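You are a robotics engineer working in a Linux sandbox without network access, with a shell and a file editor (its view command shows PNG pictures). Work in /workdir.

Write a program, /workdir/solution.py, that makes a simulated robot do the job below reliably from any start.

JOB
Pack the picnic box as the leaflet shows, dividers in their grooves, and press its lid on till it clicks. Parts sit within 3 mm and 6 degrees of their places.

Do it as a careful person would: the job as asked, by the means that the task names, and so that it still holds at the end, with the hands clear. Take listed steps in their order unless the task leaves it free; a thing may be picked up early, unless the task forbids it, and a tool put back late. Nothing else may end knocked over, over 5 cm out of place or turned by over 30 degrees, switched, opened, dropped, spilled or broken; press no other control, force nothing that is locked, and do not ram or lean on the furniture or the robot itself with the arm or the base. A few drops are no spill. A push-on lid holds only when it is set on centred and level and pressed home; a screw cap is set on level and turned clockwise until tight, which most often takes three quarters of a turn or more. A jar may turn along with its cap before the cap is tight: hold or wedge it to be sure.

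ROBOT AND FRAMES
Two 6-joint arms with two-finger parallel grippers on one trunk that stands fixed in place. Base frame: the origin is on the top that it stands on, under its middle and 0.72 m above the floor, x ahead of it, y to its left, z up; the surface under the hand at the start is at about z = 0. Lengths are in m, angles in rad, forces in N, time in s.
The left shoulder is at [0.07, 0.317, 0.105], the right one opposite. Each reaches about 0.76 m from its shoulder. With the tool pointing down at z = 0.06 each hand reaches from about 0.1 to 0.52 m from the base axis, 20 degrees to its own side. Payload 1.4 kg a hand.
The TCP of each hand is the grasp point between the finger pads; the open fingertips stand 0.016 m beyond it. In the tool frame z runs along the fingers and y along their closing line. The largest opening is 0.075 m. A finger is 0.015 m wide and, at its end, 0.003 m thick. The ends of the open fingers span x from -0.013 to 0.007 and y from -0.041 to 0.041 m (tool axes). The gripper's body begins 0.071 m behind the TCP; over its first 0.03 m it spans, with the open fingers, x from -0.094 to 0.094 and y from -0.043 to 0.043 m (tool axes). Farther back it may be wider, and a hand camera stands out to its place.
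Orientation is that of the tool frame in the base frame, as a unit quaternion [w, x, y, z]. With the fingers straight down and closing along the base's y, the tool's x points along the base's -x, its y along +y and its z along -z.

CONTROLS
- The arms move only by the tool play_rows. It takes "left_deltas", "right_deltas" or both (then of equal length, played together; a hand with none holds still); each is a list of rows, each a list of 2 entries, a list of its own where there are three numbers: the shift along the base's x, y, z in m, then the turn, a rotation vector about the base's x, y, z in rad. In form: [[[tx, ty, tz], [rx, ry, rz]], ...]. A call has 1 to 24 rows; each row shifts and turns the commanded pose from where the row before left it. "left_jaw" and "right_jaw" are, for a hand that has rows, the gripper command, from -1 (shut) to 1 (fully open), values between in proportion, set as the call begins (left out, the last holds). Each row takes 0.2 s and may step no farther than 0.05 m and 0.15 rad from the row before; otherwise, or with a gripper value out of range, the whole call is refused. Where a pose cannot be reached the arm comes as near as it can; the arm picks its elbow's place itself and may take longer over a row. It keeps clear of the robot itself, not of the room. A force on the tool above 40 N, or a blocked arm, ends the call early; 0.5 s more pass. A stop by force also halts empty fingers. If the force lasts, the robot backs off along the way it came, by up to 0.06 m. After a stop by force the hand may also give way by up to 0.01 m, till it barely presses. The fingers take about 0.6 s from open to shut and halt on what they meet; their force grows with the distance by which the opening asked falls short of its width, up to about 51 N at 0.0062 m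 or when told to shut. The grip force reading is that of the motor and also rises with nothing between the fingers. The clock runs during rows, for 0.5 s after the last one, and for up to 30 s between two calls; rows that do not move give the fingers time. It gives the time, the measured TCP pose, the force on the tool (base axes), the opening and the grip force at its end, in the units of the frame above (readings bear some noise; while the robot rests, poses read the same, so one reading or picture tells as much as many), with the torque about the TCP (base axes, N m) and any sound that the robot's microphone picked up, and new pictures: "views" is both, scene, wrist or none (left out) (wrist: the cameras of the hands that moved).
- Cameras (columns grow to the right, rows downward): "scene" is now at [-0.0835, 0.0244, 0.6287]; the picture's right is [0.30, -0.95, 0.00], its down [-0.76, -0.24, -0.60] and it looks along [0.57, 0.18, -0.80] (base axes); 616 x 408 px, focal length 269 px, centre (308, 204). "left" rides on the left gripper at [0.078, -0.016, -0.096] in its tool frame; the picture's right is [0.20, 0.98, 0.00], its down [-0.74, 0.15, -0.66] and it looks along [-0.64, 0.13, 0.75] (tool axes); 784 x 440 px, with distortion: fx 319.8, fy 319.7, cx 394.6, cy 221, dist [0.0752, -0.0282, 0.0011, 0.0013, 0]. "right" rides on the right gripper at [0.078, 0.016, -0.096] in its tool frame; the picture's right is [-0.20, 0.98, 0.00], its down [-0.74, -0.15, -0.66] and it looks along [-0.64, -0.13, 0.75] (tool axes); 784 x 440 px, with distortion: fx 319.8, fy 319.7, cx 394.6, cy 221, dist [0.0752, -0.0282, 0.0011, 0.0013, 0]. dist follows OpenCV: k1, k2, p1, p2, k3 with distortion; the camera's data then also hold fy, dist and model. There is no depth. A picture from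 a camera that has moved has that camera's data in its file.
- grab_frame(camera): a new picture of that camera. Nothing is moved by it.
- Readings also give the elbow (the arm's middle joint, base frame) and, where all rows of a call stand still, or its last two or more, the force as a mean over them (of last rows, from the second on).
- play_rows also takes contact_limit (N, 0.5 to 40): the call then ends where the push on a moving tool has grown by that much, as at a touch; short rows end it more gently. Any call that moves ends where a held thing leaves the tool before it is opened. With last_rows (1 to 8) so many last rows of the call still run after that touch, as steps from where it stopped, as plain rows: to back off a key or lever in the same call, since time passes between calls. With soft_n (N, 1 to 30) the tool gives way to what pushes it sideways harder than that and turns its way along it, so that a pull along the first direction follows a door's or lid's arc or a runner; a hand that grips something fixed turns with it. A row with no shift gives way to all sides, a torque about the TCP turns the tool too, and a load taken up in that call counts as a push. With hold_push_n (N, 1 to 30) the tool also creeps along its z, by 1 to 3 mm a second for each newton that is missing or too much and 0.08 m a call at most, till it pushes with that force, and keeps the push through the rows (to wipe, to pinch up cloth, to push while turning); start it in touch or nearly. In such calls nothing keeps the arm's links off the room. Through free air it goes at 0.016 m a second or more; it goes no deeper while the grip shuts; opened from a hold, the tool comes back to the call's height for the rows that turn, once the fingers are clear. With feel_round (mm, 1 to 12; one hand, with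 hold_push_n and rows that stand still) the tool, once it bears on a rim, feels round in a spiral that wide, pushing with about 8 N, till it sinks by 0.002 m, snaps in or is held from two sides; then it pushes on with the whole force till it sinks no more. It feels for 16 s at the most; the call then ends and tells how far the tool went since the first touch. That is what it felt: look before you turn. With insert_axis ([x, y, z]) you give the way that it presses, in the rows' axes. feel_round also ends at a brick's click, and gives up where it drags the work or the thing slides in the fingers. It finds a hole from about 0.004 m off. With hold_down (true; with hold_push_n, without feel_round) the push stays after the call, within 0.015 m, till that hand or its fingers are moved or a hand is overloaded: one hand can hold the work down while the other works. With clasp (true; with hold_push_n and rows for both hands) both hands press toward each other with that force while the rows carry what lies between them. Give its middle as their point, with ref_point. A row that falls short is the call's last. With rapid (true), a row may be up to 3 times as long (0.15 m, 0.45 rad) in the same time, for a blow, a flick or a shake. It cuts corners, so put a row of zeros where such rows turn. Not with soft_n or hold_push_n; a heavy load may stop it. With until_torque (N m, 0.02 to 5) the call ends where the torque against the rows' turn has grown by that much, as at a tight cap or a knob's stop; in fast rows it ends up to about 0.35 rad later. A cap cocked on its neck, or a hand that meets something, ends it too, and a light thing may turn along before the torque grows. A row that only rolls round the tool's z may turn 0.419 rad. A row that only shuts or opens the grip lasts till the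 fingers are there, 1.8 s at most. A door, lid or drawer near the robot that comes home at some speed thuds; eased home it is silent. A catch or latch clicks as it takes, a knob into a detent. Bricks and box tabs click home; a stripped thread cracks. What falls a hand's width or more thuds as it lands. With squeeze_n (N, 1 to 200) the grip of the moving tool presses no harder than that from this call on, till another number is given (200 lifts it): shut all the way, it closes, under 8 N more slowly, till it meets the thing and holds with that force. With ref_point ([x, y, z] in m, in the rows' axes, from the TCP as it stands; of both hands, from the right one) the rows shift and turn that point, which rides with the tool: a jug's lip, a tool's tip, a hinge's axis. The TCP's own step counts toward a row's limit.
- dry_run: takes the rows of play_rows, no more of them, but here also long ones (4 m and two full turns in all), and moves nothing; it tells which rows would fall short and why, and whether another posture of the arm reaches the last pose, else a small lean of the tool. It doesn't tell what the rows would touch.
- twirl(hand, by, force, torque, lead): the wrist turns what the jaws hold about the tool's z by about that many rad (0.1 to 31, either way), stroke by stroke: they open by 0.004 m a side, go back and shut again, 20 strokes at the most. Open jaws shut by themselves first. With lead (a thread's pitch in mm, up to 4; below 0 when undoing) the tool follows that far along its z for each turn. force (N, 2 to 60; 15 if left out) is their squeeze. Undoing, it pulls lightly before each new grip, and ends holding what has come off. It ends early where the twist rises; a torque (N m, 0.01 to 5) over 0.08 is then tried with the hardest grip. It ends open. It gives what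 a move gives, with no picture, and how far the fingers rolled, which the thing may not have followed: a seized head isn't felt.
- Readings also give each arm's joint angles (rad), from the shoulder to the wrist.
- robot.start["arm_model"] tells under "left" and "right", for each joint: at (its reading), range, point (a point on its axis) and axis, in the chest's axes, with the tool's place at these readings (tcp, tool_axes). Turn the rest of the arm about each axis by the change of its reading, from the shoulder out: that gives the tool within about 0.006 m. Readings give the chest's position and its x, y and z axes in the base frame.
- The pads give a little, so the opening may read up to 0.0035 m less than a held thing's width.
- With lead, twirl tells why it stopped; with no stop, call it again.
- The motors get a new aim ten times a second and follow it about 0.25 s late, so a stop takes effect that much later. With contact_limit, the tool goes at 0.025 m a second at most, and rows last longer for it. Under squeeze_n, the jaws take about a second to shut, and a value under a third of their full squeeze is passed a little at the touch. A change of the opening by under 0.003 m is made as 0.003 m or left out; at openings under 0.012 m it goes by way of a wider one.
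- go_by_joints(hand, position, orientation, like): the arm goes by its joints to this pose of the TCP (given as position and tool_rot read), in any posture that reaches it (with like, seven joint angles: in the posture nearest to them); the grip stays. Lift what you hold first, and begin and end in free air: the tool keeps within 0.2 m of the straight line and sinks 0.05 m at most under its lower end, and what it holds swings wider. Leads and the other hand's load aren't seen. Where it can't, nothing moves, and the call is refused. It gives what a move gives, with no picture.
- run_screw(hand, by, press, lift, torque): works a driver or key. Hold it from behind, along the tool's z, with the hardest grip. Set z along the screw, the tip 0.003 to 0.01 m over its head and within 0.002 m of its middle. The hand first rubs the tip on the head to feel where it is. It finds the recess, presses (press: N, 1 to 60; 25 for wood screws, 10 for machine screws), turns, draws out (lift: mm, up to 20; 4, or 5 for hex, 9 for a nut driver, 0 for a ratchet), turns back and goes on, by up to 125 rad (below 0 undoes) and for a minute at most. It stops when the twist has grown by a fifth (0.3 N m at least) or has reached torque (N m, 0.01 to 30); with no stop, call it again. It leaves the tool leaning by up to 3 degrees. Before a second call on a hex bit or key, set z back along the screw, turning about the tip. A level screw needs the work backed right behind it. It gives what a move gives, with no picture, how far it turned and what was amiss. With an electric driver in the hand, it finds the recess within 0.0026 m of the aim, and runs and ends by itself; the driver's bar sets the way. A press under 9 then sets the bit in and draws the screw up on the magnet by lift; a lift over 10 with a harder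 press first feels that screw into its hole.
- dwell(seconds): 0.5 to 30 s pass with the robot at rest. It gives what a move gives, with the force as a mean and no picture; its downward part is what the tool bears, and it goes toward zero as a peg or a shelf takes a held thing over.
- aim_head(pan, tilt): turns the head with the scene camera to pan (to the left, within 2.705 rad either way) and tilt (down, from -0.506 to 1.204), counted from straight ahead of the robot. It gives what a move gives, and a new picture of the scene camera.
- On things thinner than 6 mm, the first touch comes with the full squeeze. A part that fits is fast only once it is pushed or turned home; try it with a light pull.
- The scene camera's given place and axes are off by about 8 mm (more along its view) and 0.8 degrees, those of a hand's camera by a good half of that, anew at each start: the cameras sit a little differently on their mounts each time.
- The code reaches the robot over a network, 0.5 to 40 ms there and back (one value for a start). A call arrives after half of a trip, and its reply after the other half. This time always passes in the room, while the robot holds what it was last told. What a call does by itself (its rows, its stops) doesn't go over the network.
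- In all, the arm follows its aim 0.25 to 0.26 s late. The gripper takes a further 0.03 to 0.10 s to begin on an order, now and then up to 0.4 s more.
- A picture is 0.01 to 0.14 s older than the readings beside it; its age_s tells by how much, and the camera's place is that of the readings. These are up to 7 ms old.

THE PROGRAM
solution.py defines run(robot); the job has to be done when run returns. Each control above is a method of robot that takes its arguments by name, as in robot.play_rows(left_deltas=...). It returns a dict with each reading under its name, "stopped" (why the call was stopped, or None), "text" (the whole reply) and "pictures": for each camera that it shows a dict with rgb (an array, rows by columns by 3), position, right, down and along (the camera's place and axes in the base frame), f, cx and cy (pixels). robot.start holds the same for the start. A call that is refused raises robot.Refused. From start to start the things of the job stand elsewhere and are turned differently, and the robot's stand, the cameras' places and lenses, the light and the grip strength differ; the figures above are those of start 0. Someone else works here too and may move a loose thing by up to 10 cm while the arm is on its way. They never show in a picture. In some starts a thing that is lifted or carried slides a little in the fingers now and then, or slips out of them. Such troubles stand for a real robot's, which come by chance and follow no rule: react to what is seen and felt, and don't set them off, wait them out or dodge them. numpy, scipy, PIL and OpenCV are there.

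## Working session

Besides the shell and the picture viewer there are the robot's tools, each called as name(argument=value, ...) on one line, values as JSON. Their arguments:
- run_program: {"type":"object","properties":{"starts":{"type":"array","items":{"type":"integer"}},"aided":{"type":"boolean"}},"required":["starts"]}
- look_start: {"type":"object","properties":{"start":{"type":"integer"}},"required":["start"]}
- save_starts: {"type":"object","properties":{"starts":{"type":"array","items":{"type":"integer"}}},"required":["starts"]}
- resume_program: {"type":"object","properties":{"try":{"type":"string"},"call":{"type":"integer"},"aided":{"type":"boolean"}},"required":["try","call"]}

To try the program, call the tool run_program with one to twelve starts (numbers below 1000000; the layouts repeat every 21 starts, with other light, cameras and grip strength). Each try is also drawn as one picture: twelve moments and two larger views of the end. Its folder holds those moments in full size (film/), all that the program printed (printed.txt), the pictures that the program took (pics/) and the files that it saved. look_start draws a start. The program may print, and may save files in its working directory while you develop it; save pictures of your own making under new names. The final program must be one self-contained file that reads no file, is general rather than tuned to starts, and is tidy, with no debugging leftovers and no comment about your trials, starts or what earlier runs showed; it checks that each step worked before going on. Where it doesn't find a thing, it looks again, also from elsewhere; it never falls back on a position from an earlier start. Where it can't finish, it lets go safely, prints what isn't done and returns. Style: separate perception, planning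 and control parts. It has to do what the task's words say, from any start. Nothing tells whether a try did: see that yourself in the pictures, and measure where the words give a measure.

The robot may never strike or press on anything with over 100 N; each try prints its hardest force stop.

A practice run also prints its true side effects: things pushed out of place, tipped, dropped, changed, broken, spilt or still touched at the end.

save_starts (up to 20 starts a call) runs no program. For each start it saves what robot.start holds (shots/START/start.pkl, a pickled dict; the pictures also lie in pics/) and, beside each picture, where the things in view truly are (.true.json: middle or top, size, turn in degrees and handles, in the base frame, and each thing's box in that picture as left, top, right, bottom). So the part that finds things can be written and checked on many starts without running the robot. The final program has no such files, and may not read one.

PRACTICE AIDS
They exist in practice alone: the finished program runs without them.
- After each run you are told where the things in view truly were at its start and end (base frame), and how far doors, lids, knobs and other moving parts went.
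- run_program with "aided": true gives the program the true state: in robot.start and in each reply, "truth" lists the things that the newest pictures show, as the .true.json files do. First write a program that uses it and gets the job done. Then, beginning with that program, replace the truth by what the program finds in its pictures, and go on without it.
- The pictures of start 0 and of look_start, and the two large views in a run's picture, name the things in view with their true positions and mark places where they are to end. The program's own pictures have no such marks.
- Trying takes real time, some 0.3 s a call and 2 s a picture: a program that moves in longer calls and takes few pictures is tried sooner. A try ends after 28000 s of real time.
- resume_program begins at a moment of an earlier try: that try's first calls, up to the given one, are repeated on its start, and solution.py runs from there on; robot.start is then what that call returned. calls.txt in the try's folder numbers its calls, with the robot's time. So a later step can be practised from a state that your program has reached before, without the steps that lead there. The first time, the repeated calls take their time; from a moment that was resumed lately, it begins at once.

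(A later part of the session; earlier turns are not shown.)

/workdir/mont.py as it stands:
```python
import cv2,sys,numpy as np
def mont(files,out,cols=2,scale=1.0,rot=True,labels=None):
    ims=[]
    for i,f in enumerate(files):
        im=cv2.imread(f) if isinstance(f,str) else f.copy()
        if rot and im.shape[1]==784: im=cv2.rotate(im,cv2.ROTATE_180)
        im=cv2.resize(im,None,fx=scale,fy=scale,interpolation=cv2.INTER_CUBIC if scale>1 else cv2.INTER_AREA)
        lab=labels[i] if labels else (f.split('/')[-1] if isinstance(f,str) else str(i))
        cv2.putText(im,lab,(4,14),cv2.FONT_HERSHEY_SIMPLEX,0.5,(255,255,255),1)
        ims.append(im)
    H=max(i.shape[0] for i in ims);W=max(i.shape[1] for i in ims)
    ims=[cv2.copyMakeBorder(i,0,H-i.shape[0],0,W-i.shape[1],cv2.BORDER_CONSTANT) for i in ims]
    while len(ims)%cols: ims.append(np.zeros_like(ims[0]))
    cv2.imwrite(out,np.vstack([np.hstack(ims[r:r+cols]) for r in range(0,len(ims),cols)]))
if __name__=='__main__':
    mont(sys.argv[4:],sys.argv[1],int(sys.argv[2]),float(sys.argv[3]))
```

```bash
cd /workdir && cat src/d_scene.py
```

```text
# ======================================================================================
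# Perception: one joint belief about the arms, the cameras and the things
# ======================================================================================

class Belief:
    """A Gaussian over all the small errors; each user owns a slot of it."""

    def __init__(self):
        self.mean, self.cov = np.zeros(0), np.zeros((0, 0))

    def claim(self, sigma):
        slot = slice(len(self.mean), len(self.mean) + len(sigma))
        self.mean, self.cov = np.pad(self.mean, (0, len(sigma))), np.pad(self.cov, (0, len(sigma)))
        self.reset(slot, np.diag(sigma ** 2))
        return slot

    def reset(self, slot, covariance):
        self.fade(slot, np.zeros(len(covariance)), covariance)

    def fade(self, slot, keep, covariance):
        self.mean[slot] *= keep
        self.cov[slot] *= keep[:, None]
        self.cov[:, slot] *= keep
        self.cov[slot, slot] += covariance

    def update(self, slopes, information, pull):
        """Take in evidence about slopes @ errors."""
        cross = self.cov @ slopes.T
        gain = cross @ np.linalg.inv(np.eye(len(pull)) + information @ slopes @ cross)
        self.mean += gain @ pull
        self.cov -= gain @ information @ cross.T
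        self.cov = (self.cov + self.cov.T) / 2


class Node:
    """Something with an uncertain pose on its parent; without a parent it is on the table."""

    def __init__(self, belief, parent=None, base=None, sigma=np.zeros(6)):
        self.belief, self.parent, self.base = belief, parent, base
        self.slot = belief.claim(sigma)

    @property
    def local(self):
        return self.base @ twisted(self.belief.mean[self.slot])

    @property
    def pose(self):
        return self.parent.pose @ self.local if self.parent else self.local

    def slopes(self):
        """The twist of this node, about the base frame's origin, per error."""
        slopes = self.parent.slopes() if self.parent else np.zeros((6, len(self.belief.mean)))
        slopes[:, self.slot] += adjoint(self.pose)
        return slopes


class Thing(Node):
    """A part or an obstacle. It is known once found, and sure once seen from close by."""

    def __init__(self, belief, kind):
        super().__init__(belief)
        self.kind, self.solids = kind, kind.solids
        self.sure, self.seen, self.missed = False, -1, -1
        self.handled = False    # whether it has been in a hand
        self.packed = False     # checked in its place, and left alone since
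        self.reversal = 0.0     # the evidence that its top is where its foot is believed to be

    @property
    def known(self):
        return self.base is not None

    @property
    def lost(self):
        return not self.known or self.missed > self.seen

    @property
    def toppled(self):
        return abs(self.pose[2, 2]) < 0.5

    @property
    def middle(self):
        return (self.pose @ shift(*self.kind.middle))[:3, 3]

    def put(self, pose, sigma, parent=None):
        """Start afresh at a pose, with deviations about the middle in the parent's axes."""
        self.parent, self.base = parent, inverse(parent.pose) @ pose if parent else pose
        self.belief.reset(self.slot, doubt(self.kind, self.base, sigma))
        self.solids = self.kind.solids

    def squash(self, factor):
        """Note that the fingers which hold it press it thinner by a factor."""
        axis = self.local[1, :3]
        warp = frame(np.eye(3) + (factor - 1) * np.outer(axis, axis), self.kind.middle)
        self.solids = [solid.warped(warp @ shift(*-self.kind.middle)) for solid in self.kind.solids]

    def reconsider(self):
        """Swap a toppled thing's top and foot if the evidence says so, and tell whether it did."""
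        swap = self.reversal > 0 and self.toppled
        if swap:
            self.put(self.pose @ self.kind.flip, spread(0.7, 2), self.parent)
            self.reversal *= -1
        return swap

    def loosen(self, sigma):
        self.belief.fade(self.slot, np.ones(6), doubt(self.kind, self.base, sigma))


def doubt(kind, pose, sigma):
    change = adjoint(frame(pose[:3, :3].T, kind.middle))
    return change @ np.diag(sigma ** 2) @ change.T


class Hand:
    """Where a tool truly is: its reading, bent by joint offsets, sag, play and the arm's footing."""

    PLAY = np.full(6, 0.2 * DEG)
    MASSES = np.array([1.2, 1.0, 0.4, 1.2])     # upper arm, forearm, wrist, gripper
    SHARES = np.array([[0, .5, .5, 0, 0, 0], [0, 0, .5, .5, 0, 0], [0, 0, 0, 1, 0, 0], [0, 0, 0, 0, 0, 1]])
    BORNE = np.arange(6)[:, None] <= np.array([1, 2, 3, 5])

    def __init__(self, belief, name, start):
        self.belief, self.name, self.parent = belief, name, None
        self.linkage = Linkage(start["arm_model"][name])
        self.footing = belief.claim(spread(7, 0.8))
        self.offsets = belief.claim(np.full(6, 1.5 * DEG))
        self.softness = belief.claim(np.array([0, 3, 4, 10, 10, 10]) * 1e-3)
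        self.play = belief.claim(self.PLAY)
        self.joints = self.width = self.held = self.girth = None
        self.read(start)
        mount = inverse(self.reading) @ camera_pose(start["pictures"][name])
        self.camera = Node(belief, self, mount, spread(np.array([3.3, 3.3, 6]), 0.4))

    def read(self, reply):
        w, *xyz = reply[self.name + "_tool_rot"]
        self.reading = frame(Rotation.from_quat([*xyz, w]).as_matrix(), reply[self.name + "_position"])
        self.force, self.grip = np.array(reply[self.name + "_wrist_force"]), reply[self.name + "_gripper_force"]
        joints, width = self.linkage.joints(self.reading), reply[self.name + "_grip_width"]
        if self.joints is not None:
            moved = (abs(joints - self.joints) - 0.0005).clip(0)
            keep = np.exp(-moved / 0.08)
            self.belief.fade(self.play, keep, np.diag(self.PLAY ** 2 * (1 - keep ** 2 + 0.3 * moved.any())))
        if self.width is None or abs(width - self.width) > 0.25 * MM:
            self.width, self.solids = width, finger_solids(width)
        self.joints = joints
        self.axes, self.loads = self._mechanics(joints)
        self._cache = None, None

    def mistrust(self):
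        """Allow for the arm being bent otherwise than it has seemed so far."""
        for slot, degrees in ((self.offsets, np.ones(6)), (self.play, np.array([0.3, 0.8, 0.8, 0.8, 0.3, 0.3]))):
            self.belief.fade(slot, np.ones(6), np.diag((degrees * DEG) ** 2))
        self.belief.fade(self.footing, np.ones(6), np.diag(spread(3, 0.3) ** 2))

    def _mechanics(self, joints):
        """The joints' unit twists and the torque that gravity puts on each."""
        links = self.linkage.links(joints)
        points = np.stack([link[..., :3, 3] for link in links], -2)
        axes = np.stack([link[..., :3, axis] for link, axis in zip(links, Linkage.AXES)], -2)
        weights = self.SHARES @ points
        weights[..., 3, :] -= 0.07 * axes[..., 5, :]
        levers = weights[..., None, :, :] - points[..., None, :]
        torques = 9.8 * (levers[..., 0] * axes[..., 1:2] - levers[..., 1] * axes[..., 0:1])
        return np.concatenate([np.cross(points, axes), axes], -1), (torques * self.BORNE) @ self.MASSES

    def truth(self, reading):
        """The true tool pose at a reading, or at a stack of them."""
        mean, joints = self.belief.mean, self.linkage.joints(reading)
        bent = joints + mean[self.offsets] + mean[self.play] + mean[self.softness] * self._mechanics(joints)[1]
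        base = shift(*self.linkage.base)
        footing = base @ twisted(mean[self.footing]) @ inverse(base)
        return footing @ self.linkage.tool(bent) @ inverse(self.linkage.tool(joints)) @ reading

    def reading_for(self, pose, rounds=3):
        """The reading at which the tool is truly at a pose."""
        reading = pose
        for _ in range(rounds):
            reading = reading @ inverse(self.truth(reading)) @ pose
        return reading

    @property
    def foot(self):
        return self.linkage.base + self.belief.mean[self.footing][:3]

    @property
    def pose(self):
        key = self.belief.mean.tobytes()
        if self._cache[0] != key:
            self._cache = key, self.truth(self.reading)
        return self._cache[1]

    def slopes(self):
        slopes = np.zeros((6, len(self.belief.mean)))
        slopes[:, self.footing] = adjoint(shift(*self.linkage.base))
        slopes[:, self.offsets] = slopes[:, self.play] = self.axes.T
        slopes[:, self.softness] = self.axes.T * self.loads
        return slopes


def camera_pose(data):
    axes = np.array([data["right"], data["down"], data["along"]], float).T
    return frame(Rotation.from_matrix(axes).as_matrix(), data["position"])


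def heading(pose):
    return np.arctan2(pose[1, 0], pose[0, 0])


def resting(kind, pose, point):
    """The pose moved so that the thing rests on the level of a point, with its middle above that point."""
    points = carry(pose, kind.points)
    middle = carry(pose, kind.middle[None])[0]
    return shift(point[0] - middle[0], point[1] - middle[1], point[2] - points[:, 2].min()) @ pose


def in_sight(kind):
    """How far the hand's camera is trusted with each way of shifting in the fingers.

    It sees a divider edge on, and a squashed cake's outline hardly tells how it leans.
    """
    return np.array([0.2, 1, 0.5, 1, 0.05, 1] if kind in DIVIDERS else [0.7, 1, 1, 1, 0.25, 1] if kind in CAKES else [1] * 6)


def pinched(kind, held, planned):
    """A thing's pose in the tool's frame once the pads have centred it and turned it flat against them."""
    axis = held[:3, :3] @ planned[1, :3]
    if kind.is_round:
        axis = np.array([0, 1, 0]) - held[:3, 2] * held[1, 2]
    swing = np.cross(axis / norm(axis), (0, 1, 0))
    held = shift(*BITE) @ twisted(np.r_[0, 0, 0, swing]) @ shift(*-BITE) @ held
    return shift(y=-carry(held, kind.middle[None])[0, 1]) @ held


class Scene:
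    """Finds and follows everything on the table in the pictures it is given."""

    def __init__(self, start):
        self.belief = belief = Belief()
        self.hands = {name: Hand(belief, name, start) for name in HANDS}
        self.cameras = {name: hand.camera for name, hand in self.hands.items()}
        self.cameras["scene"] = Node(belief, sigma=spread(np.array([8, 8, 14]), 0.9))
        self.gains = dict.fromkeys(self.cameras, np.array([0.95, 1.0, 1.12]))
        self.mat, self.box, self.leaflet, self.rack, self.cloth, self.lid, self.trunk = (
            Thing(belief, kind) for kind in (MAT, BOX, LEAFLET, RACK, CLOTH, LID, TRUNK))
        self.trunk.put(np.eye(4), spread(0.5, 0.01))    # the base frame stands on it
        self.parts = [Thing(belief, kind) for kind, *_ in PLAN]
        self.things = [self.mat, self.box, *self.parts, self.lid, self.leaflet, self.rack, self.cloth, self.trunk]
        self.count, self.focus = 0, None
        self.hints = {}         # by kind, the points where the scene camera has seen its paint
        self.unsearched = np.ones(len(AROUND_MAT))      # the odds that a missing thing has been overlooked there
        self.phantoms = []      # (kind, point) that a close look did not bear out

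    def read(self, reply):
        for hand in self.hands.values():
            hand.read(reply)

    def take(self, hand, thing, planned, width, pose=None):
        """Note that a hand has closed on a thing of some width, about as planned (thing in the tool's frame)."""
        held = pinched(thing.kind, inverse(hand.pose) @ (thing.pose if pose is None else pose), planned)
        turns = np.array([2, 3, 2]) if thing.kind.small else np.array([0.7, 0.7, 0.4])
        thing.put(hand.pose @ held, spread(np.array([1.2, 0.3, 0.7]), turns) * in_sight(thing.kind), hand)
        hand.held, hand.girth, thing.handled = thing, width, True

    def seat(self, hand, level):
        """Note that what a hand holds has been pushed flat against the floor of the box."""
        thing = hand.held
        there = inverse(self.box.pose) @ thing.pose
        pose = self.box.pose @ resting(thing.kind, turn(2, heading(there)), (*carry(there, thing.kind.middle[None])[0, :2], level))
        self.take(hand, thing, inverse(hand.pose) @ pose, hand.girth, pose)

    def leave(self, hand, parent, level):
        """Note that a hand has let go of what it held, on a level in the box or on the table."""
        thing, hand.held = hand.held, None
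        pose, sigma = thing.pose, spread(2, 4)
        if abs(pose[2, 2]) > 0.9:
            upright = turn(2, heading(pose)) @ turn(0, np.pi * (pose[2, 2] < 0))
            pose = resting(thing.kind, upright, (*thing.middle[:2], level))
            sigma = spread(np.array([1.5, 1.5, 0.25]), np.array([1.2, 1.2, 3]) * (1 if thing.kind.small else 0.4))
        thing.put(pose, sigma, parent)
        if parent:
            self.jostle()

    def settle(self, thing, pose):
        """Note that a divider is held by its grooves, at a pose that they fix."""
        thing.put(pose, spread(np.array([0.3, 0.3, 0.1]), np.array([0.5, 0.5, 0.2])), self.box)

    def lose(self, thing):
        """Note that a thing is no longer where it was believed to be."""
        if isinstance(thing.parent, Hand):
            thing.parent.held = None
            thing.put(resting(thing.kind, thing.pose, thing.middle * (1, 1, 0)), spread(20, 20))
        if thing.sure:
            self.unsearched = 1 + 9.0 * (norm(carry(self.mat.pose, AROUND_MAT) - thing.middle) < 0.13)
        thing.sure, thing.seen, thing.missed = False, -1, self.count

    def refute(self, thing):
        """Note that what was taken for a thing from afar is something else."""
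        self.phantoms += [(thing.kind, thing.middle)] if thing.known else []
        self.lose(thing)
        if thing is not self.box:
            thing.parent = thing.base = None

    def shows(self, thing):
        """Whether the last picture showed a thing where it is now believed to be."""
        return thing.seen == self.count

    def jostle(self):
        """Allow for the box, and for what is in it, having been touched."""
        self.box.loosen(spread(np.array([0.6, 0.6, 0]), np.array([0, 0, 0.3])))
        for thing in self.parts:
            if thing.parent is self.box and thing.kind.small:
                thing.loosen(spread(np.array([0.4, 0.4, 0.1]), np.array([0.3, 0.3, 1])))

    def observe(self, name, data):
        """Update the belief with one picture."""
        self.count += 1
        for hand, thing in ((hand, hand.held) for hand in self.hands.values() if hand.held):
            thing.loosen(spread(np.array([0.2, 0.05, 0.2]), np.array([0.1, 0.5, 0.1])) * in_sight(thing.kind))
            if not thing.kind.squeeze:
                thing.squash(np.clip((hand.width + 0.4 * MM) / hand.girth, 0.6, 1) ** (0.5 if thing.kind in CAKES else 1))
        self.picture, self.camera = Picture(data, self.gains[name]), self.cameras[name]
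        self.close = name != "scene"
        self.fits = []  #DEV
< truncated lines 323-513 >
        flat, at_stake = np.array([1, 1, 0.05, 0.03, 0.03, 1]), thing is self.focus
        if thing.parent is self.box and thing.kind.small:
            return [(flat * spread(3, 6), 0.7), (spread(4, 10), 0.5 * at_stake)]
        if thing is self.mat or (thing.kind in DIVIDERS and thing.parent is self.box):
            return [(spread(3, 6), 0.7 * at_stake)]
        level, bound = flat if thing.kind in DIVIDERS else 1, 0.75 if thing.kind.small else 0.88
        return [(level * spread(3, 6), bound), (level * spread(9, 14), bound * at_stake)]

    def _follow(self, thing):
        kind = thing.kind
        distance = norm(thing.middle - self.camera.pose[:3, 3])
        if (thing.packed and kind.small) or (thing.sure and not self.close) or (self.close and distance > 0.26 + 2 * kind.radius):
            return
        others, strayed = self._others(thing, *self._riders(thing)), np.zeros(6)
        match = self._track(thing, others)
        steady = thing.parent is not None and kind is not LID
        for slack, bound in self._slacks(thing):
            if match and match.support < bound and match.count > 24 and self.close:
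                wider, gain = self._track(thing, others, slack), (1.5 if steady else 1.1) / np.sqrt(match.count)
                if wider and wider.support > max(0.65, match.support + gain) and wider.count > 0.7 * match.count:
                    match, strayed = wider, slack
                    self.fits.append(("WIDE", None))  #DEV
        self.fits.append((kind.name, match))  #DEV
        if match and match.support > (0.35 if kind is MAT and not self.close else 0.45 if isinstance(thing.parent, Hand) else 0.55):
            thing.loosen(strayed + spread(np.array([0.08, 0.08, 0.03]), 0.2) * kind.small)
            pose, slopes, _ = self._relation(thing)
            self._accept(match, slopes, pose, kind.middle, kind.radius)
            thing.seen, thing.sure = self.count, thing.sure or self.close
        elif match and match.count > (45 if steady else 30) and match.support < 0.3 and not thing.packed:
            thing.missed = self.count

    def _weigh_ends(self, thing):
        """What the picture says for a toppled thing being the other way round."""
        kind, pose = thing.kind, self._relation(thing)[0]
        if kind is OMELETTE:
            return swirl_score(self.picture, pose @ kind.flip) - swirl_score(self.picture, pose)
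        loose, others = doubt(kind, np.eye(4), spread(1.5, 8)), self._others(thing)
        believed, turned = (fit(self.picture, kind.solids, way, loose, others) for way in (pose, pose @ kind.flip))
        slope = np.clip(thing.pose[2, 2], -0.15, 0.15) * (kind in CAKES)    # a cake's narrower top lies lower
        return slope + (turned.snugness - believed.snugness if believed and turned else 0)

    # ---- finding things ---------------------------------------------------------------

    def _enter(self, thing, pose, sigma, parent=None):
        """Enter a newly found thing; where it lies on its level is known only as seen from the camera."""
        thing.put(pose, np.r_[0.3, 0.3, sigma[2:]], parent)
        sighting = np.linalg.inv(doubt(thing.kind, pose, np.r_[sigma[:2], np.ones(4)]))
        self.belief.update(self._relation(thing)[1], sighting, np.zeros(6))

    def _find_mat(self):
        """The mat is the cool rectangle on the warm table that bears the box; its y axis points ahead."""
        cell, (_, saturation, value) = 0.005, self.picture.hsv
        span = np.arange(-200, 201) * cell
        grid = np.stack(np.meshgrid(span, span, [MAT.height]), -1)[:, :, 0]
        pixels = self.picture.pixels(carry(inverse(self.camera.pose), grid))
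        coolness = probe((1 - saturation / 0.35).clip(0, 1) * (value > 0.25), pixels) * self.picture.shows(pixels)
        yellow = probe(self.picture.paint("yellow"), pixels) * self.picture.shows(pixels)
        length, width = np.round(2 * MAT.half / cell).astype(int)
        best = 0.25, None
        for yaw in range(-180, 0, 3):
            spin = cv2.getRotationMatrix2D((200, 200), yaw, 1)
            plan, box = (cv2.warpAffine(image.astype("f4"), spin, image.shape) for image in (coolness, yellow))
            band, ends = cv2.blur(plan, (length, 5)), cv2.blur(plan, (5, width))
            sides = np.maximum(*(np.roll(band, k * (width // 2 + 3), 0) for k in (-1, 1)))
            ends = np.maximum(*(np.roll(ends, k * (length // 2 + 3), 1) for k in (-1, 1)))
            borne = cv2.dilate(cv2.blur(box, (30, 22)), np.ones((width // 3, length // 2)))
            score = (cv2.blur(plan, (length, width)) - 0.7 * sides - 0.3 * ends) * (borne / 0.6).clip(0, 1)
            row, column = np.unravel_index(score.argmax(), score.shape)
            if score.max() > best[0]:
                best = score.max(), turn(2, yaw * DEG) @ shift(span[column], span[row])
        print(best[0]) if PRINT else 0  #DEV
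        if best[1] is not None:
            self._enter(self.mat, best[1], spread(np.array([20, 20, 0.1]), np.array([0.01, 0.01, 3])))

    def on_mat(self, point):
        """How far a point lies inside the mat's edge, seen from above."""
        return (MAT.half - abs(carry(inverse(self.mat.pose), np.atleast_2d(point))[:, :2])).min(1)

    def level(self, point):
        return MAT.height * np.clip(0.5 + self.on_mat(point)[0] / 0.03, 0, 1)

    def in_box(self, points):
        """Whether a point, or any of several, lies over the box."""
        return self.box.known and (abs(carry(inverse(self.box.pose), np.atleast_2d(points))[:, :2]) < BOX.half).all(1).any()

    def _rest(self, kind, lean, yaw, point):
        """The pose, and the doubt about it, of a thing at rest with its middle over a point."""
        inside, boxed = self.on_mat(point)[0], kind is not BOX and self.in_box(point)
        astride = abs(inside) < (kind.radius + 10 * MM if kind.small else 25 * MM)
        level = RACK_FLOOR if kind in DIVIDERS and not boxed else self.level(point)
        level += boxed * (BOX.height - 4 * MM if kind is LID else FLOOR)
        pose = resting(kind, turn(2, yaw) @ turn(1, lean * DEG), (point[0], point[1], level))
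        tilt = 12 if lean or boxed or (astride and kind.small) else 3 if astride or kind.small else 0.3
        return pose, spread(np.array([10, 10, 10 if boxed else 3 if astride else 0.5]), np.array([tilt, tilt, 12]))

    def _candidates(self, kind, wanted):
        """Points over which lies a patch of a kind's topmost paint that nothing else accounts for."""
        mark, size = kind.mark, np.sort(kind.mark.high - kind.mark.low)
        view = inverse(self.camera.pose)
        screen = [(LEAFLET.solids[0], view @ self.leaflet.pose)]
        if not self.close and kind is ROLL:     # the arms are black and white too
            screen += self._limbs()
        owners = [(solid, view @ other.pose) for other in self.things
                  if not other.lost and other not in wanted and any(s.paint == mark.paint for s in other.solids)
                  and not (kind is LID and self.close and self.in_box(other.middle))
                  for solid in other.solids if solid.paint != "clear"]
        mask = self.picture.paint(mark.paint) > 0.5
        for points, area in self._blobs(mask, mark.centre[2] + 4 * MM, 40 if self.close else 3):
            point, seen = points.mean(0), carry(view, points)
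            u, v, _ = carry(inverse(self.mat.pose), point[None])[0]
            if (0.08 < area / (size[1] * size[2]) < 3 and abs(u) < 0.6 and -0.4 < v < 0.3
                    and 0.06 < min(norm(point - hand.linkage.base) for hand in self.hands.values()) < 0.85
                    and norm(point[:2]) > 65 * MM
                    and not (self.cloth.known and norm((point - self.cloth.middle)[:2]) < 0.055)
                    and (not self.close or norm(seen.mean(0)) < 0.3 + kind.radius)
                    and hidden(seen, screen, 3 * MM).mean() < 0.5 and hidden(2 * seen, owners, 2 * MM).mean() < 0.6):
                yield point

    def _recognise(self, kind, point, others):
        """Try a kind over a point in each of its ways of resting; gives the best (merit, pose, sigma, match)."""
        view, eye = inverse(self.camera.pose), self.camera.pose[:3, 3]
        reach = np.clip(kind.radius * self.picture.focal[0] / norm(carry(view, point[None])[0]) / 2, 3, 30)
        trials, found = [], []
        for lean in (0, *kind.topples):
            step = 15 if not kind.small else 30 if self.close else 45
            yaws = range(-90, 90, step) if not kind.is_round else range(0, 360, step) if lean else [0]
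            for yaw in yaws:
                pose, sigma = self._rest(kind, lean, heading(self.mat.pose) + yaw * DEG, point)
                mark = carry(pose, kind.mark.centre[None])[0]
                pose[:3, 3] += eye + (point - eye) * (mark[2] - eye[2]) / (point[2] - eye[2]) - mark
                slid, score = slide_onto(self.picture, kind.solids, view @ pose, others, reach)
                trials.append((score + 0.1 * (lean == 0), pose, sigma, slid))
        for score, pose, sigma, slid in sorted(trials, key=lambda trial: -trial[0])[:4 if self.close else 2]:
            if kind in DIVIDERS and self.close and abs(slid[:3, 1] @ slid[:3, 3]) < 0.25 * norm(slid[:3, 3]):
                break   # seen end on, its ends are too easily mistaken
            slopes = adjoint(inverse(pose)) @ self.camera.slopes()
            covariance = doubt(kind, pose, sigma) + slopes @ self.belief.cov @ slopes.T
            match = fit(self.picture, kind.solids, view @ pose, covariance, others, slid) if score > 0.15 else None
            if match and match.count > 20 and match.contrast > 0.3:
                found.append((match.support + match.contrast + 0.05 * (pose[2, 2] > 0.9), pose, sigma, match))
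        return max(found, key=lambda entry: entry[0], default=(0,))

    def _worth_a_try(self, point, wanted):
        """A patch is examined if it lies where a wanted thing should be, or could be in the hand's way."""
        if not self.close and any(kind is wanted[0].kind and norm((p - point)[:2]) < 0.03 for kind, p in self.phantoms):
            return False
        if any(t.known and norm((t.middle - point)[:2]) < 25 * MM + t.kind.radius / 3 for t in wanted):
            return True
        lost = [t for t in wanted if t.lost]
        if self.box in lost:
            return True
        if self.focus in lost:
            return self.close or self.focus.parent is self.box or not self.in_box(point)
        handy = not self.close or norm((self.camera.parent.pose[:3, 3] - point)[:2]) < 0.12
        return bool(lost) and handy and not self.in_box(point)

    def _search(self, wanted):
        """Look for things of one kind that are unknown, gone from their place or not yet seen from close by."""
        kind, others = wanted[0].kind, self._others(*wanted)
        points = [point for point in self._candidates(kind, wanted) if self._worth_a_try(point, wanted)]
        if kind.mark.blends and self.close and self.focus in wanted and self.focus.parent is self.box:
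            points += [self.focus.middle + (x, y, 0) for x, y in itertools.product((0, -0.02, 0.02), repeat=2)]
        if self.close and self.focus in wanted and not self.focus.lost:
            points.append(carry(self.focus.pose, kind.mark.centre[None])[0])
        found = [self._recognise(kind, point, others) for point in points]
        if not self.close:
            self.hints.setdefault(kind, []).extend(points)
        taken = [t.middle for t in self.parts if t.kind is kind and not t.lost and t not in wanted]
        for merit, pose, sigma, match in sorted((f for f in found if f[0] > 1.0), key=lambda entry: -entry[0]):
            middle = (self.camera.pose @ match.pose @ shift(*kind.middle))[:3, 3]
            there = [t for t in wanted if t.known and norm(t.middle - middle) < 15 * MM + kind.radius]
            lost = [t for t in wanted if t.lost]
            thing = min(there or lost, key=lambda t: norm(t.middle - middle) if t.known else 0.12, default=None)
            body = carry(self.camera.pose @ match.pose, kind.middle + 0.7 * (kind.points - kind.middle))
            boxed = kind is not BOX and self.in_box(body)   # only the robot puts things there
            if thing and (thing.handled or not boxed) and all(norm(middle - other) > min(kind.half) for other in taken):
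                self.fits.append((kind.name + " found %.2f" % merit, match))  #DEV
                self._enter(thing, pose, sigma, self.box if kind is not BOX and self.in_box(middle) else None)
                self._accept(match, self._relation(thing)[1], inverse(self.camera.pose) @ pose, kind.middle, kind.radius)
                thing.seen, thing.missed, thing.reversal = self.count, -1, 0.0
                thing.sure = self.close and (thing is self.focus and match.support > 0.92 if kind in DIVIDERS else match.support > 0.75)
                wanted.remove(thing)
                taken.append(middle)

    def _displaced(self, thing):
        """Whether the picture shows some other part where a thing was thought to be."""
        return not self.shows(thing) and any(
            other.kind.small and other.sure and self.shows(other) and norm(other.middle - thing.middle) < min(other.kind.half) + 8 * MM
            for other in self.parts)

    def _note_searched(self):
        points = carry(inverse(self.camera.pose) @ self.mat.pose, AROUND_MAT)
        shown = self.picture.shows(self.picture.pixels(points), 25) & (points[:, 2] > 0)
        shown &= ~hidden(points, self._others() + ([] if self.close else self._limbs()), 10 * MM)
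        self.unsearched[shown] *= np.where(norm(points[shown]) < 0.28, 0.1, 1) if self.close else 0.65

    def _find_surroundings(self):
        """The leaflet leans behind the mat, and a cloth may lie near it."""
        behind, sigma = self.mat.pose @ shift(y=0.18) @ turn(0, -30 * DEG), spread(np.array([15, 15, 1]), 1)
        match = fit(self.picture, LEAFLET.solids, inverse(self.camera.pose) @ behind, doubt(LEAFLET, behind, sigma), [])
        self.fits.append(("leaflet", match))  #DEV
        self.leaflet.put(self.camera.pose @ match.pose if match and match.support > 0.5 else behind, sigma, self.mat)
        patches = [(area, points.mean(0)) for points, area in self._blobs(self.picture.paint("teal") > 0.5, 0.025, 60)
                   if self.on_mat(points.mean(0))[0] > -0.3]
        if patches:
            self.cloth.put(shift(*max(patches, key=lambda patch: patch[0])[1][:2]), spread(5, 1), self.mat)

    def _find_rack(self):
        """The rack lies under the two dividers while they stand side by side."""
        long, short = self.parts[:2]
        if long.known and short.known and not (long.parent or short.parent) and norm(long.middle - short.middle) < 0.06:
            x, y, _ = (long.middle + short.middle) / 2
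            self.rack.put(shift(x, y, MAT.height) @ turn(2, heading(long.pose)), spread(1, 1), self.mat)
            self.rack.sure = long.sure and short.sure
```

```bash
cd /workdir && cat rv.py | head -30; python3 rv.py 40.132 2 400 260 180 183 186 2>&1 | tail -3
```

```text
"""rv.py run scale w h idx[:x:y].. : replay with current code and draw overlays to v/a.png"""
import sys
from replay import *
from mont import mont
s=float(sys.argv[2]);w,h=int(sys.argv[3]),int(sys.argv[4]);ids={int(a.split(':')[0]):[int(v) for v in a.split(':')[1:]] or ([392,220] if w>700 else [385,290]) for a in sys.argv[5:]};ims=[];lab=[]
for n,nm,sc,truth in replay(sys.argv[1],max(ids),min(ids)):
    if n in ids:
        x,y=ids[n];im=cv2.cvtColor((255*(sc.picture.rgb.clip(0,255)/255)**.8).astype('u1'),cv2.COLOR_RGB2BGR)
        if sc.close: im=cv2.rotate(im,cv2.ROTATE_180)
        x0,y0=x-w//2,y-h//2
        im=cv2.resize(cv2.copyMakeBorder(im,200,200,200,200,0)[y0+200:y0+200+h,x0+200:x0+200+w],None,fx=s,fy=s,interpolation=cv2.INTER_CUBIC)
        for _,m in sc.fits:
            if m is None: continue
            o,e,st,miss,sw=m.dbg
            for u,k,dd in zip(o.pixels,st,miss):
                if sc.close: u=sc.picture.size-1-u
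                cv2.circle(im,tuple(np.round((u-(x0,y0)+.5)*s-.5).astype(int)),1,(0,255,0) if k>.1 and abs(dd)<.5 else (255,255,0) if k>.1 and abs(dd)<1 else (255,0,255),-1)
        ims.append(im);lab.append(str(n))
mont(ims,'/workdir/v/a.png',max(1,int(1600/(w*s))) if len(ims)>1 else 1,1,labels=lab,rot=False)
```

```bash
cd /workdir && sed -n 322,514p src/d_scene.py
```

```text
        self.fits = []  #DEV
        if not self.close:
            self.camera.base = camera_pose(data)
            if not self.mat.known:
                self._find_mat()
        if not self.mat.known or (self.close and not self.leaflet.known):
            return
        if self._balance(name):
            self.picture = Picture(data, self.gains[name])
        self._calibrate()
        self._regain()
        plain = self.picture
        boxed = Picture(data, self.gains[name], LID_VEIL) if self._under_lid() else plain
        for thing in (self.mat, self.box, *self.parts, self.lid):
            self.picture = boxed if self.box in (thing, thing.parent) and thing is not self.lid else plain
            if thing.known and (thing.sure or (not thing.lost and (not self.close or thing in (self.mat, self.box)))):
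                self._follow(thing)
        self._anchor()
        if not self.close and not self.leaflet.known:
            self._find_surroundings()
        sought = [t for t in (self.box, self.lid, *self.parts)
                  if (t.lost or (self.close and not t.sure)) and not isinstance(t.parent, Hand)]
        for kind in dict.fromkeys(t.kind for t in sought):
            self._search([t for t in sought if t.kind is kind])
        if not self.rack.sure:
            self._find_rack()
        for thing in self.parts:
            if thing.kind.small and not (thing.sure or thing.lost or thing.parent) and self._displaced(thing):
                self.refute(thing)
        for thing in self.parts:
            if self.close and self.shows(thing) and thing.toppled and not isinstance(thing.parent, Hand):
                thing.reversal += self._weigh_ends(thing)
        if self.focus and self.focus.lost:
            self._note_searched()

    # ---- what a picture should show ---------------------------------------------------

    def _others(self, *but):
        """Everything else that can hide a thing, as (solid, pose in the camera's frame)."""
        view = inverse(self.camera.pose)
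        nodes = [t for t in self.things if t.known and t is not self.mat] + list(self.hands.values())
        nodes = [node for node in nodes if node not in but]
        poses = [view @ node.pose for node in nodes]
        return [(solid, pose) for node, pose in zip(nodes, poses) for solid in node.solids if solid.paint != "clear"]

    def _under_lid(self):
        """Whether the box is seen through the lid's dome."""
        view = inverse(self.camera.pose)
        return (self.lid.parent is not None and self.box.known
                and hidden(carry(view, self.box.middle[None]), [(LID.solids[-1], view @ self.lid.pose)], 0.0)[0])

    def _limbs(self):
        view = inverse(self.camera.pose)
        return [(solid, view @ hand.linkage.links(hand.joints)[link]) for hand in self.hands.values() for link, solid in LIMBS]

    def _relation(self, node):
        """A node's pose in the camera's frame, its twist per error, and that twist's covariance."""
        slopes = adjoint(inverse(node.pose)) @ (node.slopes() - self.camera.slopes())
        return inverse(self.camera.pose) @ node.pose, slopes, slopes @ self.belief.cov @ slopes.T

    def _on_level(self, pixels, height):
        """Where the sight lines through pixels meet a level plane."""
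        eye = self.camera.pose
        rays = self.picture.rays(np.asarray(pixels, float)) @ eye[:3, :3].T
        return eye[:3, 3] + rays * ((height - eye[2, 3]) / rays[:, 2:].clip(max=-1e-3))

    def _blobs(self, mask, height, least):
        """The patches of a mask, each as a sample of its points on a level plane and its area there."""
        count, labels, stats, _ = cv2.connectedComponentsWithStats(mask.astype("u1"))
        for label in range(1, count):
            x, y, width, rows, size = stats[label]
            if size >= least:
                pixels = np.argwhere(labels[y:y + rows, x:x + width] == label)[::size // 1500 + 1, ::-1] + (x, y)
                points = self._on_level(pixels, height)
                depth = carry(inverse(self.camera.pose), points)[:, 2].mean()
                yield points, size * (depth / self.picture.focal[0]) ** 2

    def _balance(self, name):
        """Set the camera's white balance from the bare mat; tells whether it changed."""
        grid = np.stack(np.meshgrid(np.arange(-0.38, 0.39, 0.01), np.arange(-0.13, 0.14, 0.01), [0.006]), -1)
        points = carry(inverse(self.camera.pose) @ self.mat.pose, grid.reshape(-1, 3))
        points = points[self.picture.shows(self.picture.pixels(points))]
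        points = points[~hidden(points, self._others(self.mat), 8 * MM)]
        pixels = self.picture.pixels(points)[None]
        bare = probe(self.picture.paint("mat"), pixels)[0] > 0.2 if len(points) else np.zeros(0, bool)
        if bare.sum() < 120:
            return False
        gain = MAT_COLOUR / np.median(probe(self.picture.raw, pixels)[0][bare], axis=0)
        changed = abs(gain / self.gains[name] - 1).max() > 0.05
        self.gains[name] = (gain + self.gains[name]) / 2 if self.close and not changed else gain
        return changed

    # ---- following known things -------------------------------------------------------

    def _accept(self, match, slopes, pose, middle, radius, fault=0.12 * MM):
        """Fuse a match, allowing for small faults of the shape and the lens."""
        blur = fault + 0.15 * norm((pose @ shift(*middle))[:3, 3]) / self.picture.focal[0]
        change = adjoint(shift(*middle))
        floor = change @ np.diag(np.repeat([blur, blur / radius], 3) ** 2) @ change.T
        soften = np.linalg.inv(np.eye(6) + match.information @ floor)
        self.belief.update(slopes, soften @ match.information, soften @ match.pull)

    def _calibrate(self):
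        """Learn from the fingers how a hand's camera sits on its mount."""
        hand = self.camera.parent
        if hand is None or hand.width < 20 * MM or np.trace(self.belief.cov[self.camera.slot, self.camera.slot]) < 1e-6:
            return
        pose, slopes, covariance = self._relation(hand)
        match = fit(self.picture, hand.solids, pose, covariance, self._others(hand), rounds=7)
        self.fits.append(("fingers", match))  #DEV
        if match and match.count > 120 and match.support > 0.8:
            self._accept(match, slopes, pose, np.zeros(3), 0.05)

    def _anchor(self):
        """Tie the belief to the base frame by the foot of the robot's trunk."""
        pose, slopes, _ = self._relation(self.trunk)
        match = self._track(self.trunk, self._others(self.trunk)) if not self.close or norm(pose[:3, 3]) < 0.3 else None
        self.fits.append(("trunk", match))  #DEV
        if match and match.support > 0.7 + 0.1 * self.close and match.count > (35 if self.close else 12):
            self._accept(match, slopes, pose, np.zeros(3), 0.05, 1 * MM)

    def _regain(self):
        """If the mat is out of place in a hand's picture, see whether the arm stands otherwise than believed."""
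        hand, others, belief = self.camera.parent, self._others(self.mat), self.belief
        match = hand and self._track(self.mat, others)
        if not match or match.count < 60 or match.support > 0.75:
            return
        plain = belief.mean.copy(), belief.cov.copy()
        best = self._agreement(match) + 0.12, *plain
        belief.mean, belief.cov = (array.copy() for array in plain)
        hand.mistrust()
        wary, (pose, _, covariance) = belief.cov.copy(), self._relation(self.mat)
        root = np.linalg.cholesky(covariance + 1e-12 * np.eye(6))
        ways = np.linalg.svd(Outline(self.picture, MAT.solids, pose, others).slopes(pose) @ root, full_matrices=False)[2]
        for way in (0 * ways[0], *ways[:3], *-ways[:3]):
            belief.mean, belief.cov = plain[0].copy(), wary.copy()
            near = fit(self.picture, MAT.solids, pose @ twisted(1.5 * root @ way), covariance, others)
            other = near and fit(self.picture, MAT.solids, pose, covariance, others, near.pose)
            if other and other.count > 60 and other.support > max(0.75, match.support + 0.1):
                best = max(best, (self._agreement(other), belief.mean, belief.cov), key=lambda entry: entry[0])
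            if best[0] > 0.92:
                break
        _, belief.mean, belief.cov = best
        self.fits.append(("REGAIN %.2f" % best[0] + "!" * (best[1] is not plain[0]), match))  #DEV

    def _agreement(self, match):
        """Take in a match of the mat, and tell how well the mat and the box then agree with the picture."""
        pose, slopes, _ = self._relation(self.mat)
        self._accept(match, slopes, pose, MAT.middle, MAT.radius)
        box = self.box.known and self._track(self.box, self._others(self.box, *self._riders(self.box)))
        return (match.support + box.support) / 2 if box and box.count > 80 else match.support

    def _riders(self, thing):
        """Dividers in their grooves are fitted as one with the box, whose own edges are easily mistaken."""
        return [part for part in self.parts if part.packed and part.parent is thing and part.kind in DIVIDERS]

    def _track(self, thing, others, slack=np.zeros(6)):
        """Fit a thing near where it is believed to be, allowing it to have strayed by a slack."""
        pose, _, covariance = self._relation(thing)
        covariance = covariance + doubt(thing.kind, thing.base, slack)
        solids = thing.solids + [solid.placed(rider.local) for rider in self._riders(thing) for solid in rider.solids]
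        outline = Outline(self.picture, solids, pose, others)
        if len(outline) < 16:
            return None
        moves = outline.slopes(pose)
        reach = 3 * np.sqrt(((moves @ covariance) * moves).sum(1)).max()
        starts = [None]
        if reach > 6 and thing.kind is not MAT:
            starts = [slide_onto(self.picture, solids, pose, others, min(reach, 70))[0]]
        if thing.kind in DIVIDERS and slack.any():
            starts += [pose @ shift(k * slack[0]) for k in (-2, -1, 1, 2)]
        if thing.kind.mark.blends and slack.any():
            starts += [pose @ shift(x * MM, y * MM) for x, y in ((0, 0), (2, 0), (-2, 0), (0, 2), (0, -2))]
        if thing.kind.small and isinstance(thing.parent, Hand) and slack.any():     # it may have swung between the pads
            swings = shift(*BITE) @ turn(1, np.array([-18, 18, -36, 36]) * DEG) @ shift(*-BITE)
            starts += list(pose @ inverse(thing.local) @ swings @ thing.local)
        if thing is self.box and self.close:    # its rims have several edges side by side
            starts += [pose @ shift(x * MM, y * MM) for x, y in ((0, 0), (3, 0), (-3, 0), (0, 3), (0, -3))]
        best, puff = None, 4 if thing.kind in CAKES and isinstance(thing.parent, Hand) else 0.25
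        for match in filter(None, (fit(self.picture, solids, pose, covariance, others, s, puff=puff) for s in starts)):
            if best is None or match.support > best.support + 0.015:
                best = match
            if best.support > 0.965:
                break
        return best

    def _slacks(self, thing):
        """The ways in which a thing may have strayed unnoticed, each with the support below which it is tried."""
        if thing is self.box:
            return [(spread(np.array([k, k, 0.3]), np.array([0.3, 0.3, 1.5 + k / 4])), 0.88) for k in (3, 22)]
        if isinstance(thing.parent, Hand):
            return [(spread(np.array([k / 2, 0.3, k]), np.array([0.5, 6, 0.5])) * in_sight(thing.kind), 0.8) for k in (3, 7)]
        flat, at_stake = np.array([1, 1, 0.05, 0.03, 0.03, 1]), thing is self.focus
```

View /workdir/v/a.png

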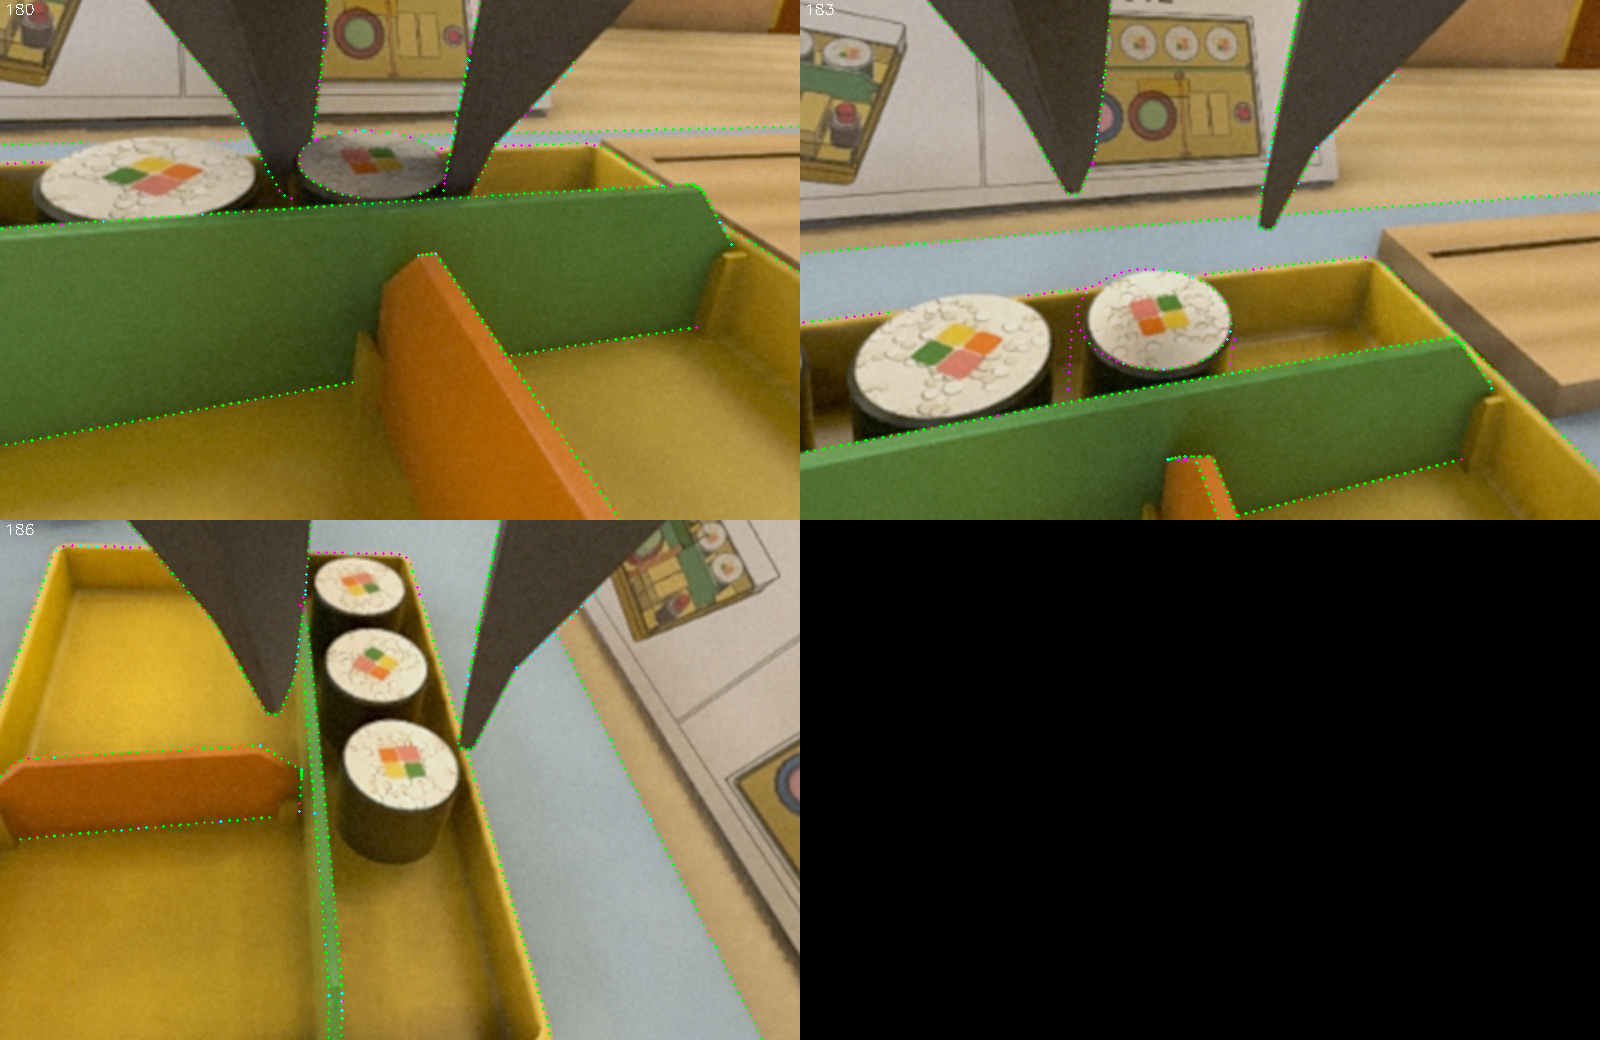

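```bash
cd /workdir && cat > nips.py <<'EOF'
import sys,glob,re
for run in sys.argv[1:]:
  for d in sorted(glob.glob('runs/%03d_start*'%int(run))):
    out=[];cur=None;last=''
    for l in open(d+'/dev.txt'):
        w=l.split()
        if len(w)<4: continue
        if w[3]=='pick': kind=w[4] if w[4] in('roll','omelette') else w[5];cur=None
        if w[3]=='STOP' and 'left the tool' in l: stop=w[0]
        if w[3]=='nip':
            if cur is None: cur=[kind[0]+':'];out.append(cur)
            cur.append('%s>%s%s'%(w[4][:-2],w[6],'!' if 'STOP' in last else ''))
        if w[3]=='look': look=l
        if w[3] in('DONE','SETBACK') and cur:
            s=re.findall(kind+r' ([\d.]+)/',look);cur.append('(%s)'%(min(s)[1:] if s else '-'));cur=None
        last=l
    print(d[5:],' '.join(''.join(c[:1])+','.join(c[1:]).replace(',(','(') for c in out))
EOF
python3 nips.py 36 40
```

```text
036_start100 r:10>1.9(.88) r:10>1.9(.86) r:10>1.7(.00) r:10>2.4(.90) r:10>2.3(.91) c:10>3.7(.97) c:10>2.8(.84) o:10>2.7(.89) o:10>1.2,10>5.3,10>2.1(.97) o:10>2.5(.92)
036_start101 r:10>2.4(.91) r:10>2.4(.89) r:10>2.0(.93) r:10>2.4(.96) r:10>2.0(.86) c:7>2.7(.00) c:10>2.7(.21) c:10>3.7(.00) o:10>2.8(.87) o:10>1.4,10>2.1(.95) c:4>2.7(.00)
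036_start102 r:10>2.7(.87) r:7>2.4(.00) r:10>2.3(.91) r:10>5.6,10>2.4(.90) r:10>2.3(.96) c:10>5.0,10>7.0,10>7.8,10>5.4,10>5.8(.94) c:10>2.6(.98) o:10>2.5(.70) o:10>2.2(.65) o:10>2.0(.98)
036_start103 r:10>2.4(.86) r:10>5.8,10>5.5,10>1.9(.91) r:7>2.4(.36) r:10>2.4(.98) r:10>2.4(.94) c:10>4.0(.97) c:4>4.5,4>7.4,4>8.4,4>5.5,4>5.3(.96) c:10>2.2(.96) c:4>4.8,4>4.5(.94) o:10>1.9(.89) o:11>0.6,11>1.1,11>1.6(.88)
036_start104 r:10>2.5(.97) r:10>2.2(.95) r:10>1.3,10>5.6,10>1.6(.22) r:10>2.2(.92) r:10>2.2(.97) r:10>1.9(.92) c:9>2.8(.95) c:10>2.8(.95) o:10>1.3,10>2.2(.89) o:10>1.9(.90)
036_start108 r:10>2.5(.83) r:10>2.2(.98) r:10>2.2(.94) r:10>4.4(.89) r:10>5.6,10>1.3,10>2.2(.00) r:10>2.2(.97) c:10>2.2(.98) c:10>1.9(.00) o:10>2.8(.86) o:10>1.9(.89) o:10>1.3,10>2.2(.77)
036_start111 r:10>1.7(.84) r:10>1.7(.90)
036_start114 r:10>1.9(.92) r:10>2.5(.00) r:10>2.4(.96) r:10>2.2(.00) r:10>2.0(.95) c:10>2.6(.98) c:7>5.5,7>5.8,7>4.5(.99) c:10>5.7,10>2.7(.95) c:10>6.2,10>2.2(.84) c:5>5.6,5>4.0(.78) o:10>1.9(.86) o:10>4.5(.81)
036_start96 r:10>2.0(.86) r:9>2.7(.84) r:10>2.5(.00) r:10>2.2(.93) r:7>1.3,7>2.0(.00) r:11>1.8(.96) r:4>2.5(.96) c:10>5.7,10>7.1,10>8.8,10>5.3,10>5.3(.65) c:10>6.5,10>2.5(.98) o:10>2.2(.74) o:10>2.2(.89)
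036_start97 r:10>1.4,10>2.2(.88) r:10>1.9(.97) r:10>1.7(.98) r:10>1.4,10>1.2,10>2.2(.98) c:10>2.7(.25) c:10>3.9(.00) c:7>2.3(.82)
036_start98 r:10>1.9(.95) r:10>2.5(.97) r:10>2.3(.95) r:10>2.1(.00) r:10>1.9(.99) c:10>4.6,10>2.7(.90) c:10>2.5(.84) o:10>2.3(.79) o:10>1.9(.96)
036_start99 r:10>2.5(.87) r:10>2.1(.90) r:10>2.1(.87) r:10>2.1(.98) r:11>1.9(.86) c:10>2.4(.94) c:7>2.0(.81) c:10>4.0(.00) o:11>2.0(.76) o:10>2.4(.74)
040_start105 r:10>2.4(.92) r:10>2.1(.92) r:10>2.0(.00) r:9>2.7(.90) r:10>2.4(.96) c:9>3.4(.97) c:3>3.3(.92) c:9>3.2(.98) c:3>4.6!(.91) o:7>2.3(.00) o:7>1.0,7>1.5(.98) o:10>2.2(.82) o:10>1.0,10>2.7(.76)
040_start109 r:10>1.7(.88) r:10>2.4(.89) r:10>2.2(.91) r:10>1.9(.00) r:11>1.7(.94) c:9>3.2,9>3.0(.00) c:10>2.7(.88) o:10>2.4(.78) o:10>1.2,10>1.7(.98) o:10>1.7(.95)
040_start113 r:10>1.7(.84) r:10>6.0!(.91) r:10>2.7(.98) r:10>2.4(.90) r:10>2.0(.98) r:10>2.0(.94) c:9>3.5(.00) c:9>3.1(.00) o:10>5.6!(.76) o:10>1.9(.88)
040_start117 r:10>2.7(.88) r:10>2.4(.86) r:10>1.4,10>2.0(.00) r:10>2.0(.93) r:10>2.7(.00) r:10>1.7(.93) c:9>3.7(.00) c:9>3.4(.96) o:10>2.1(.82) o:10>2.1(.85)
040_start118 r:10>2.1(.92) r:10>1.9(.91) r:10>1.9(.89) r:4>2.6(.96) r:10>1.4,10>2.1(.84) c:9>5.5!(.96)
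040_start120 r:10>2.5(.85) r:10>2.3(.87) r:10>2.1(.66) r:8>1.9(.99) r:10>2.5(.94) c:9>3.8(.93) c:9>2.9(.97) c:9>3.2(.93) o:10>2.1(.84) o:10>2.3(.87)
040_start121 r:10>2.3(.97) r:10>2.1(.96) r:10>1.9(.96) r:7>2.7(.00) r:10>2.4(.94) c:9>3.0,9>2.8(.98) c:9>3.6(.90) o:10>4.8!(.85) o:10>2.4(.89) o:10>4.0!,10>4.8(.73)
040_start123 r:10>2.8(.90) r:10>2.6(.93) r:10>2.3(.97) r:10>2.1(.00) r:11>1.9(.94) c:9>3.0(.98) c:9>2.7(.98) o:10>2.4(.82) o:10>2.2(.88)
040_start124 r:10>2.6(.93) r:10>2.3(.92) r:10>5.7!(.91) r:10>5.7!,10>8.7,10>11.8,10>14.4(.75) r:10>2.3(.00) r:11>1.9(.99) c:9>3.4(.96) c:9>3.0(.70) c:3>3.7(.98) o:10>2.7(.90) o:10>1.9(.91)
040_start125 r:10>2.5(.90) r:10>2.2(.93) r:10>4.8!(.92) r:10>1.5(.81)
040_start132 r:10>2.3(.89) r:10>2.1(.90) r:11>4.2!,11>4.9(.50) r:10>4.9!(.99) r:10>5.1!(.30) r:10>3.8!,10>7.6!(.29)
040_start135 r:10>2.7(.89) r:10>2.5(.96) r:10>2.3(.93) r:10>2.1(.98) r:10>1.9(.96) c:9>2.3(.00) c:9>2.9(.00) c:9>3.2(.95) c:9>3.0(.90) o:11>5.5!(.83) o:10>0.9,10>0.7,10>2.2(.91)
```

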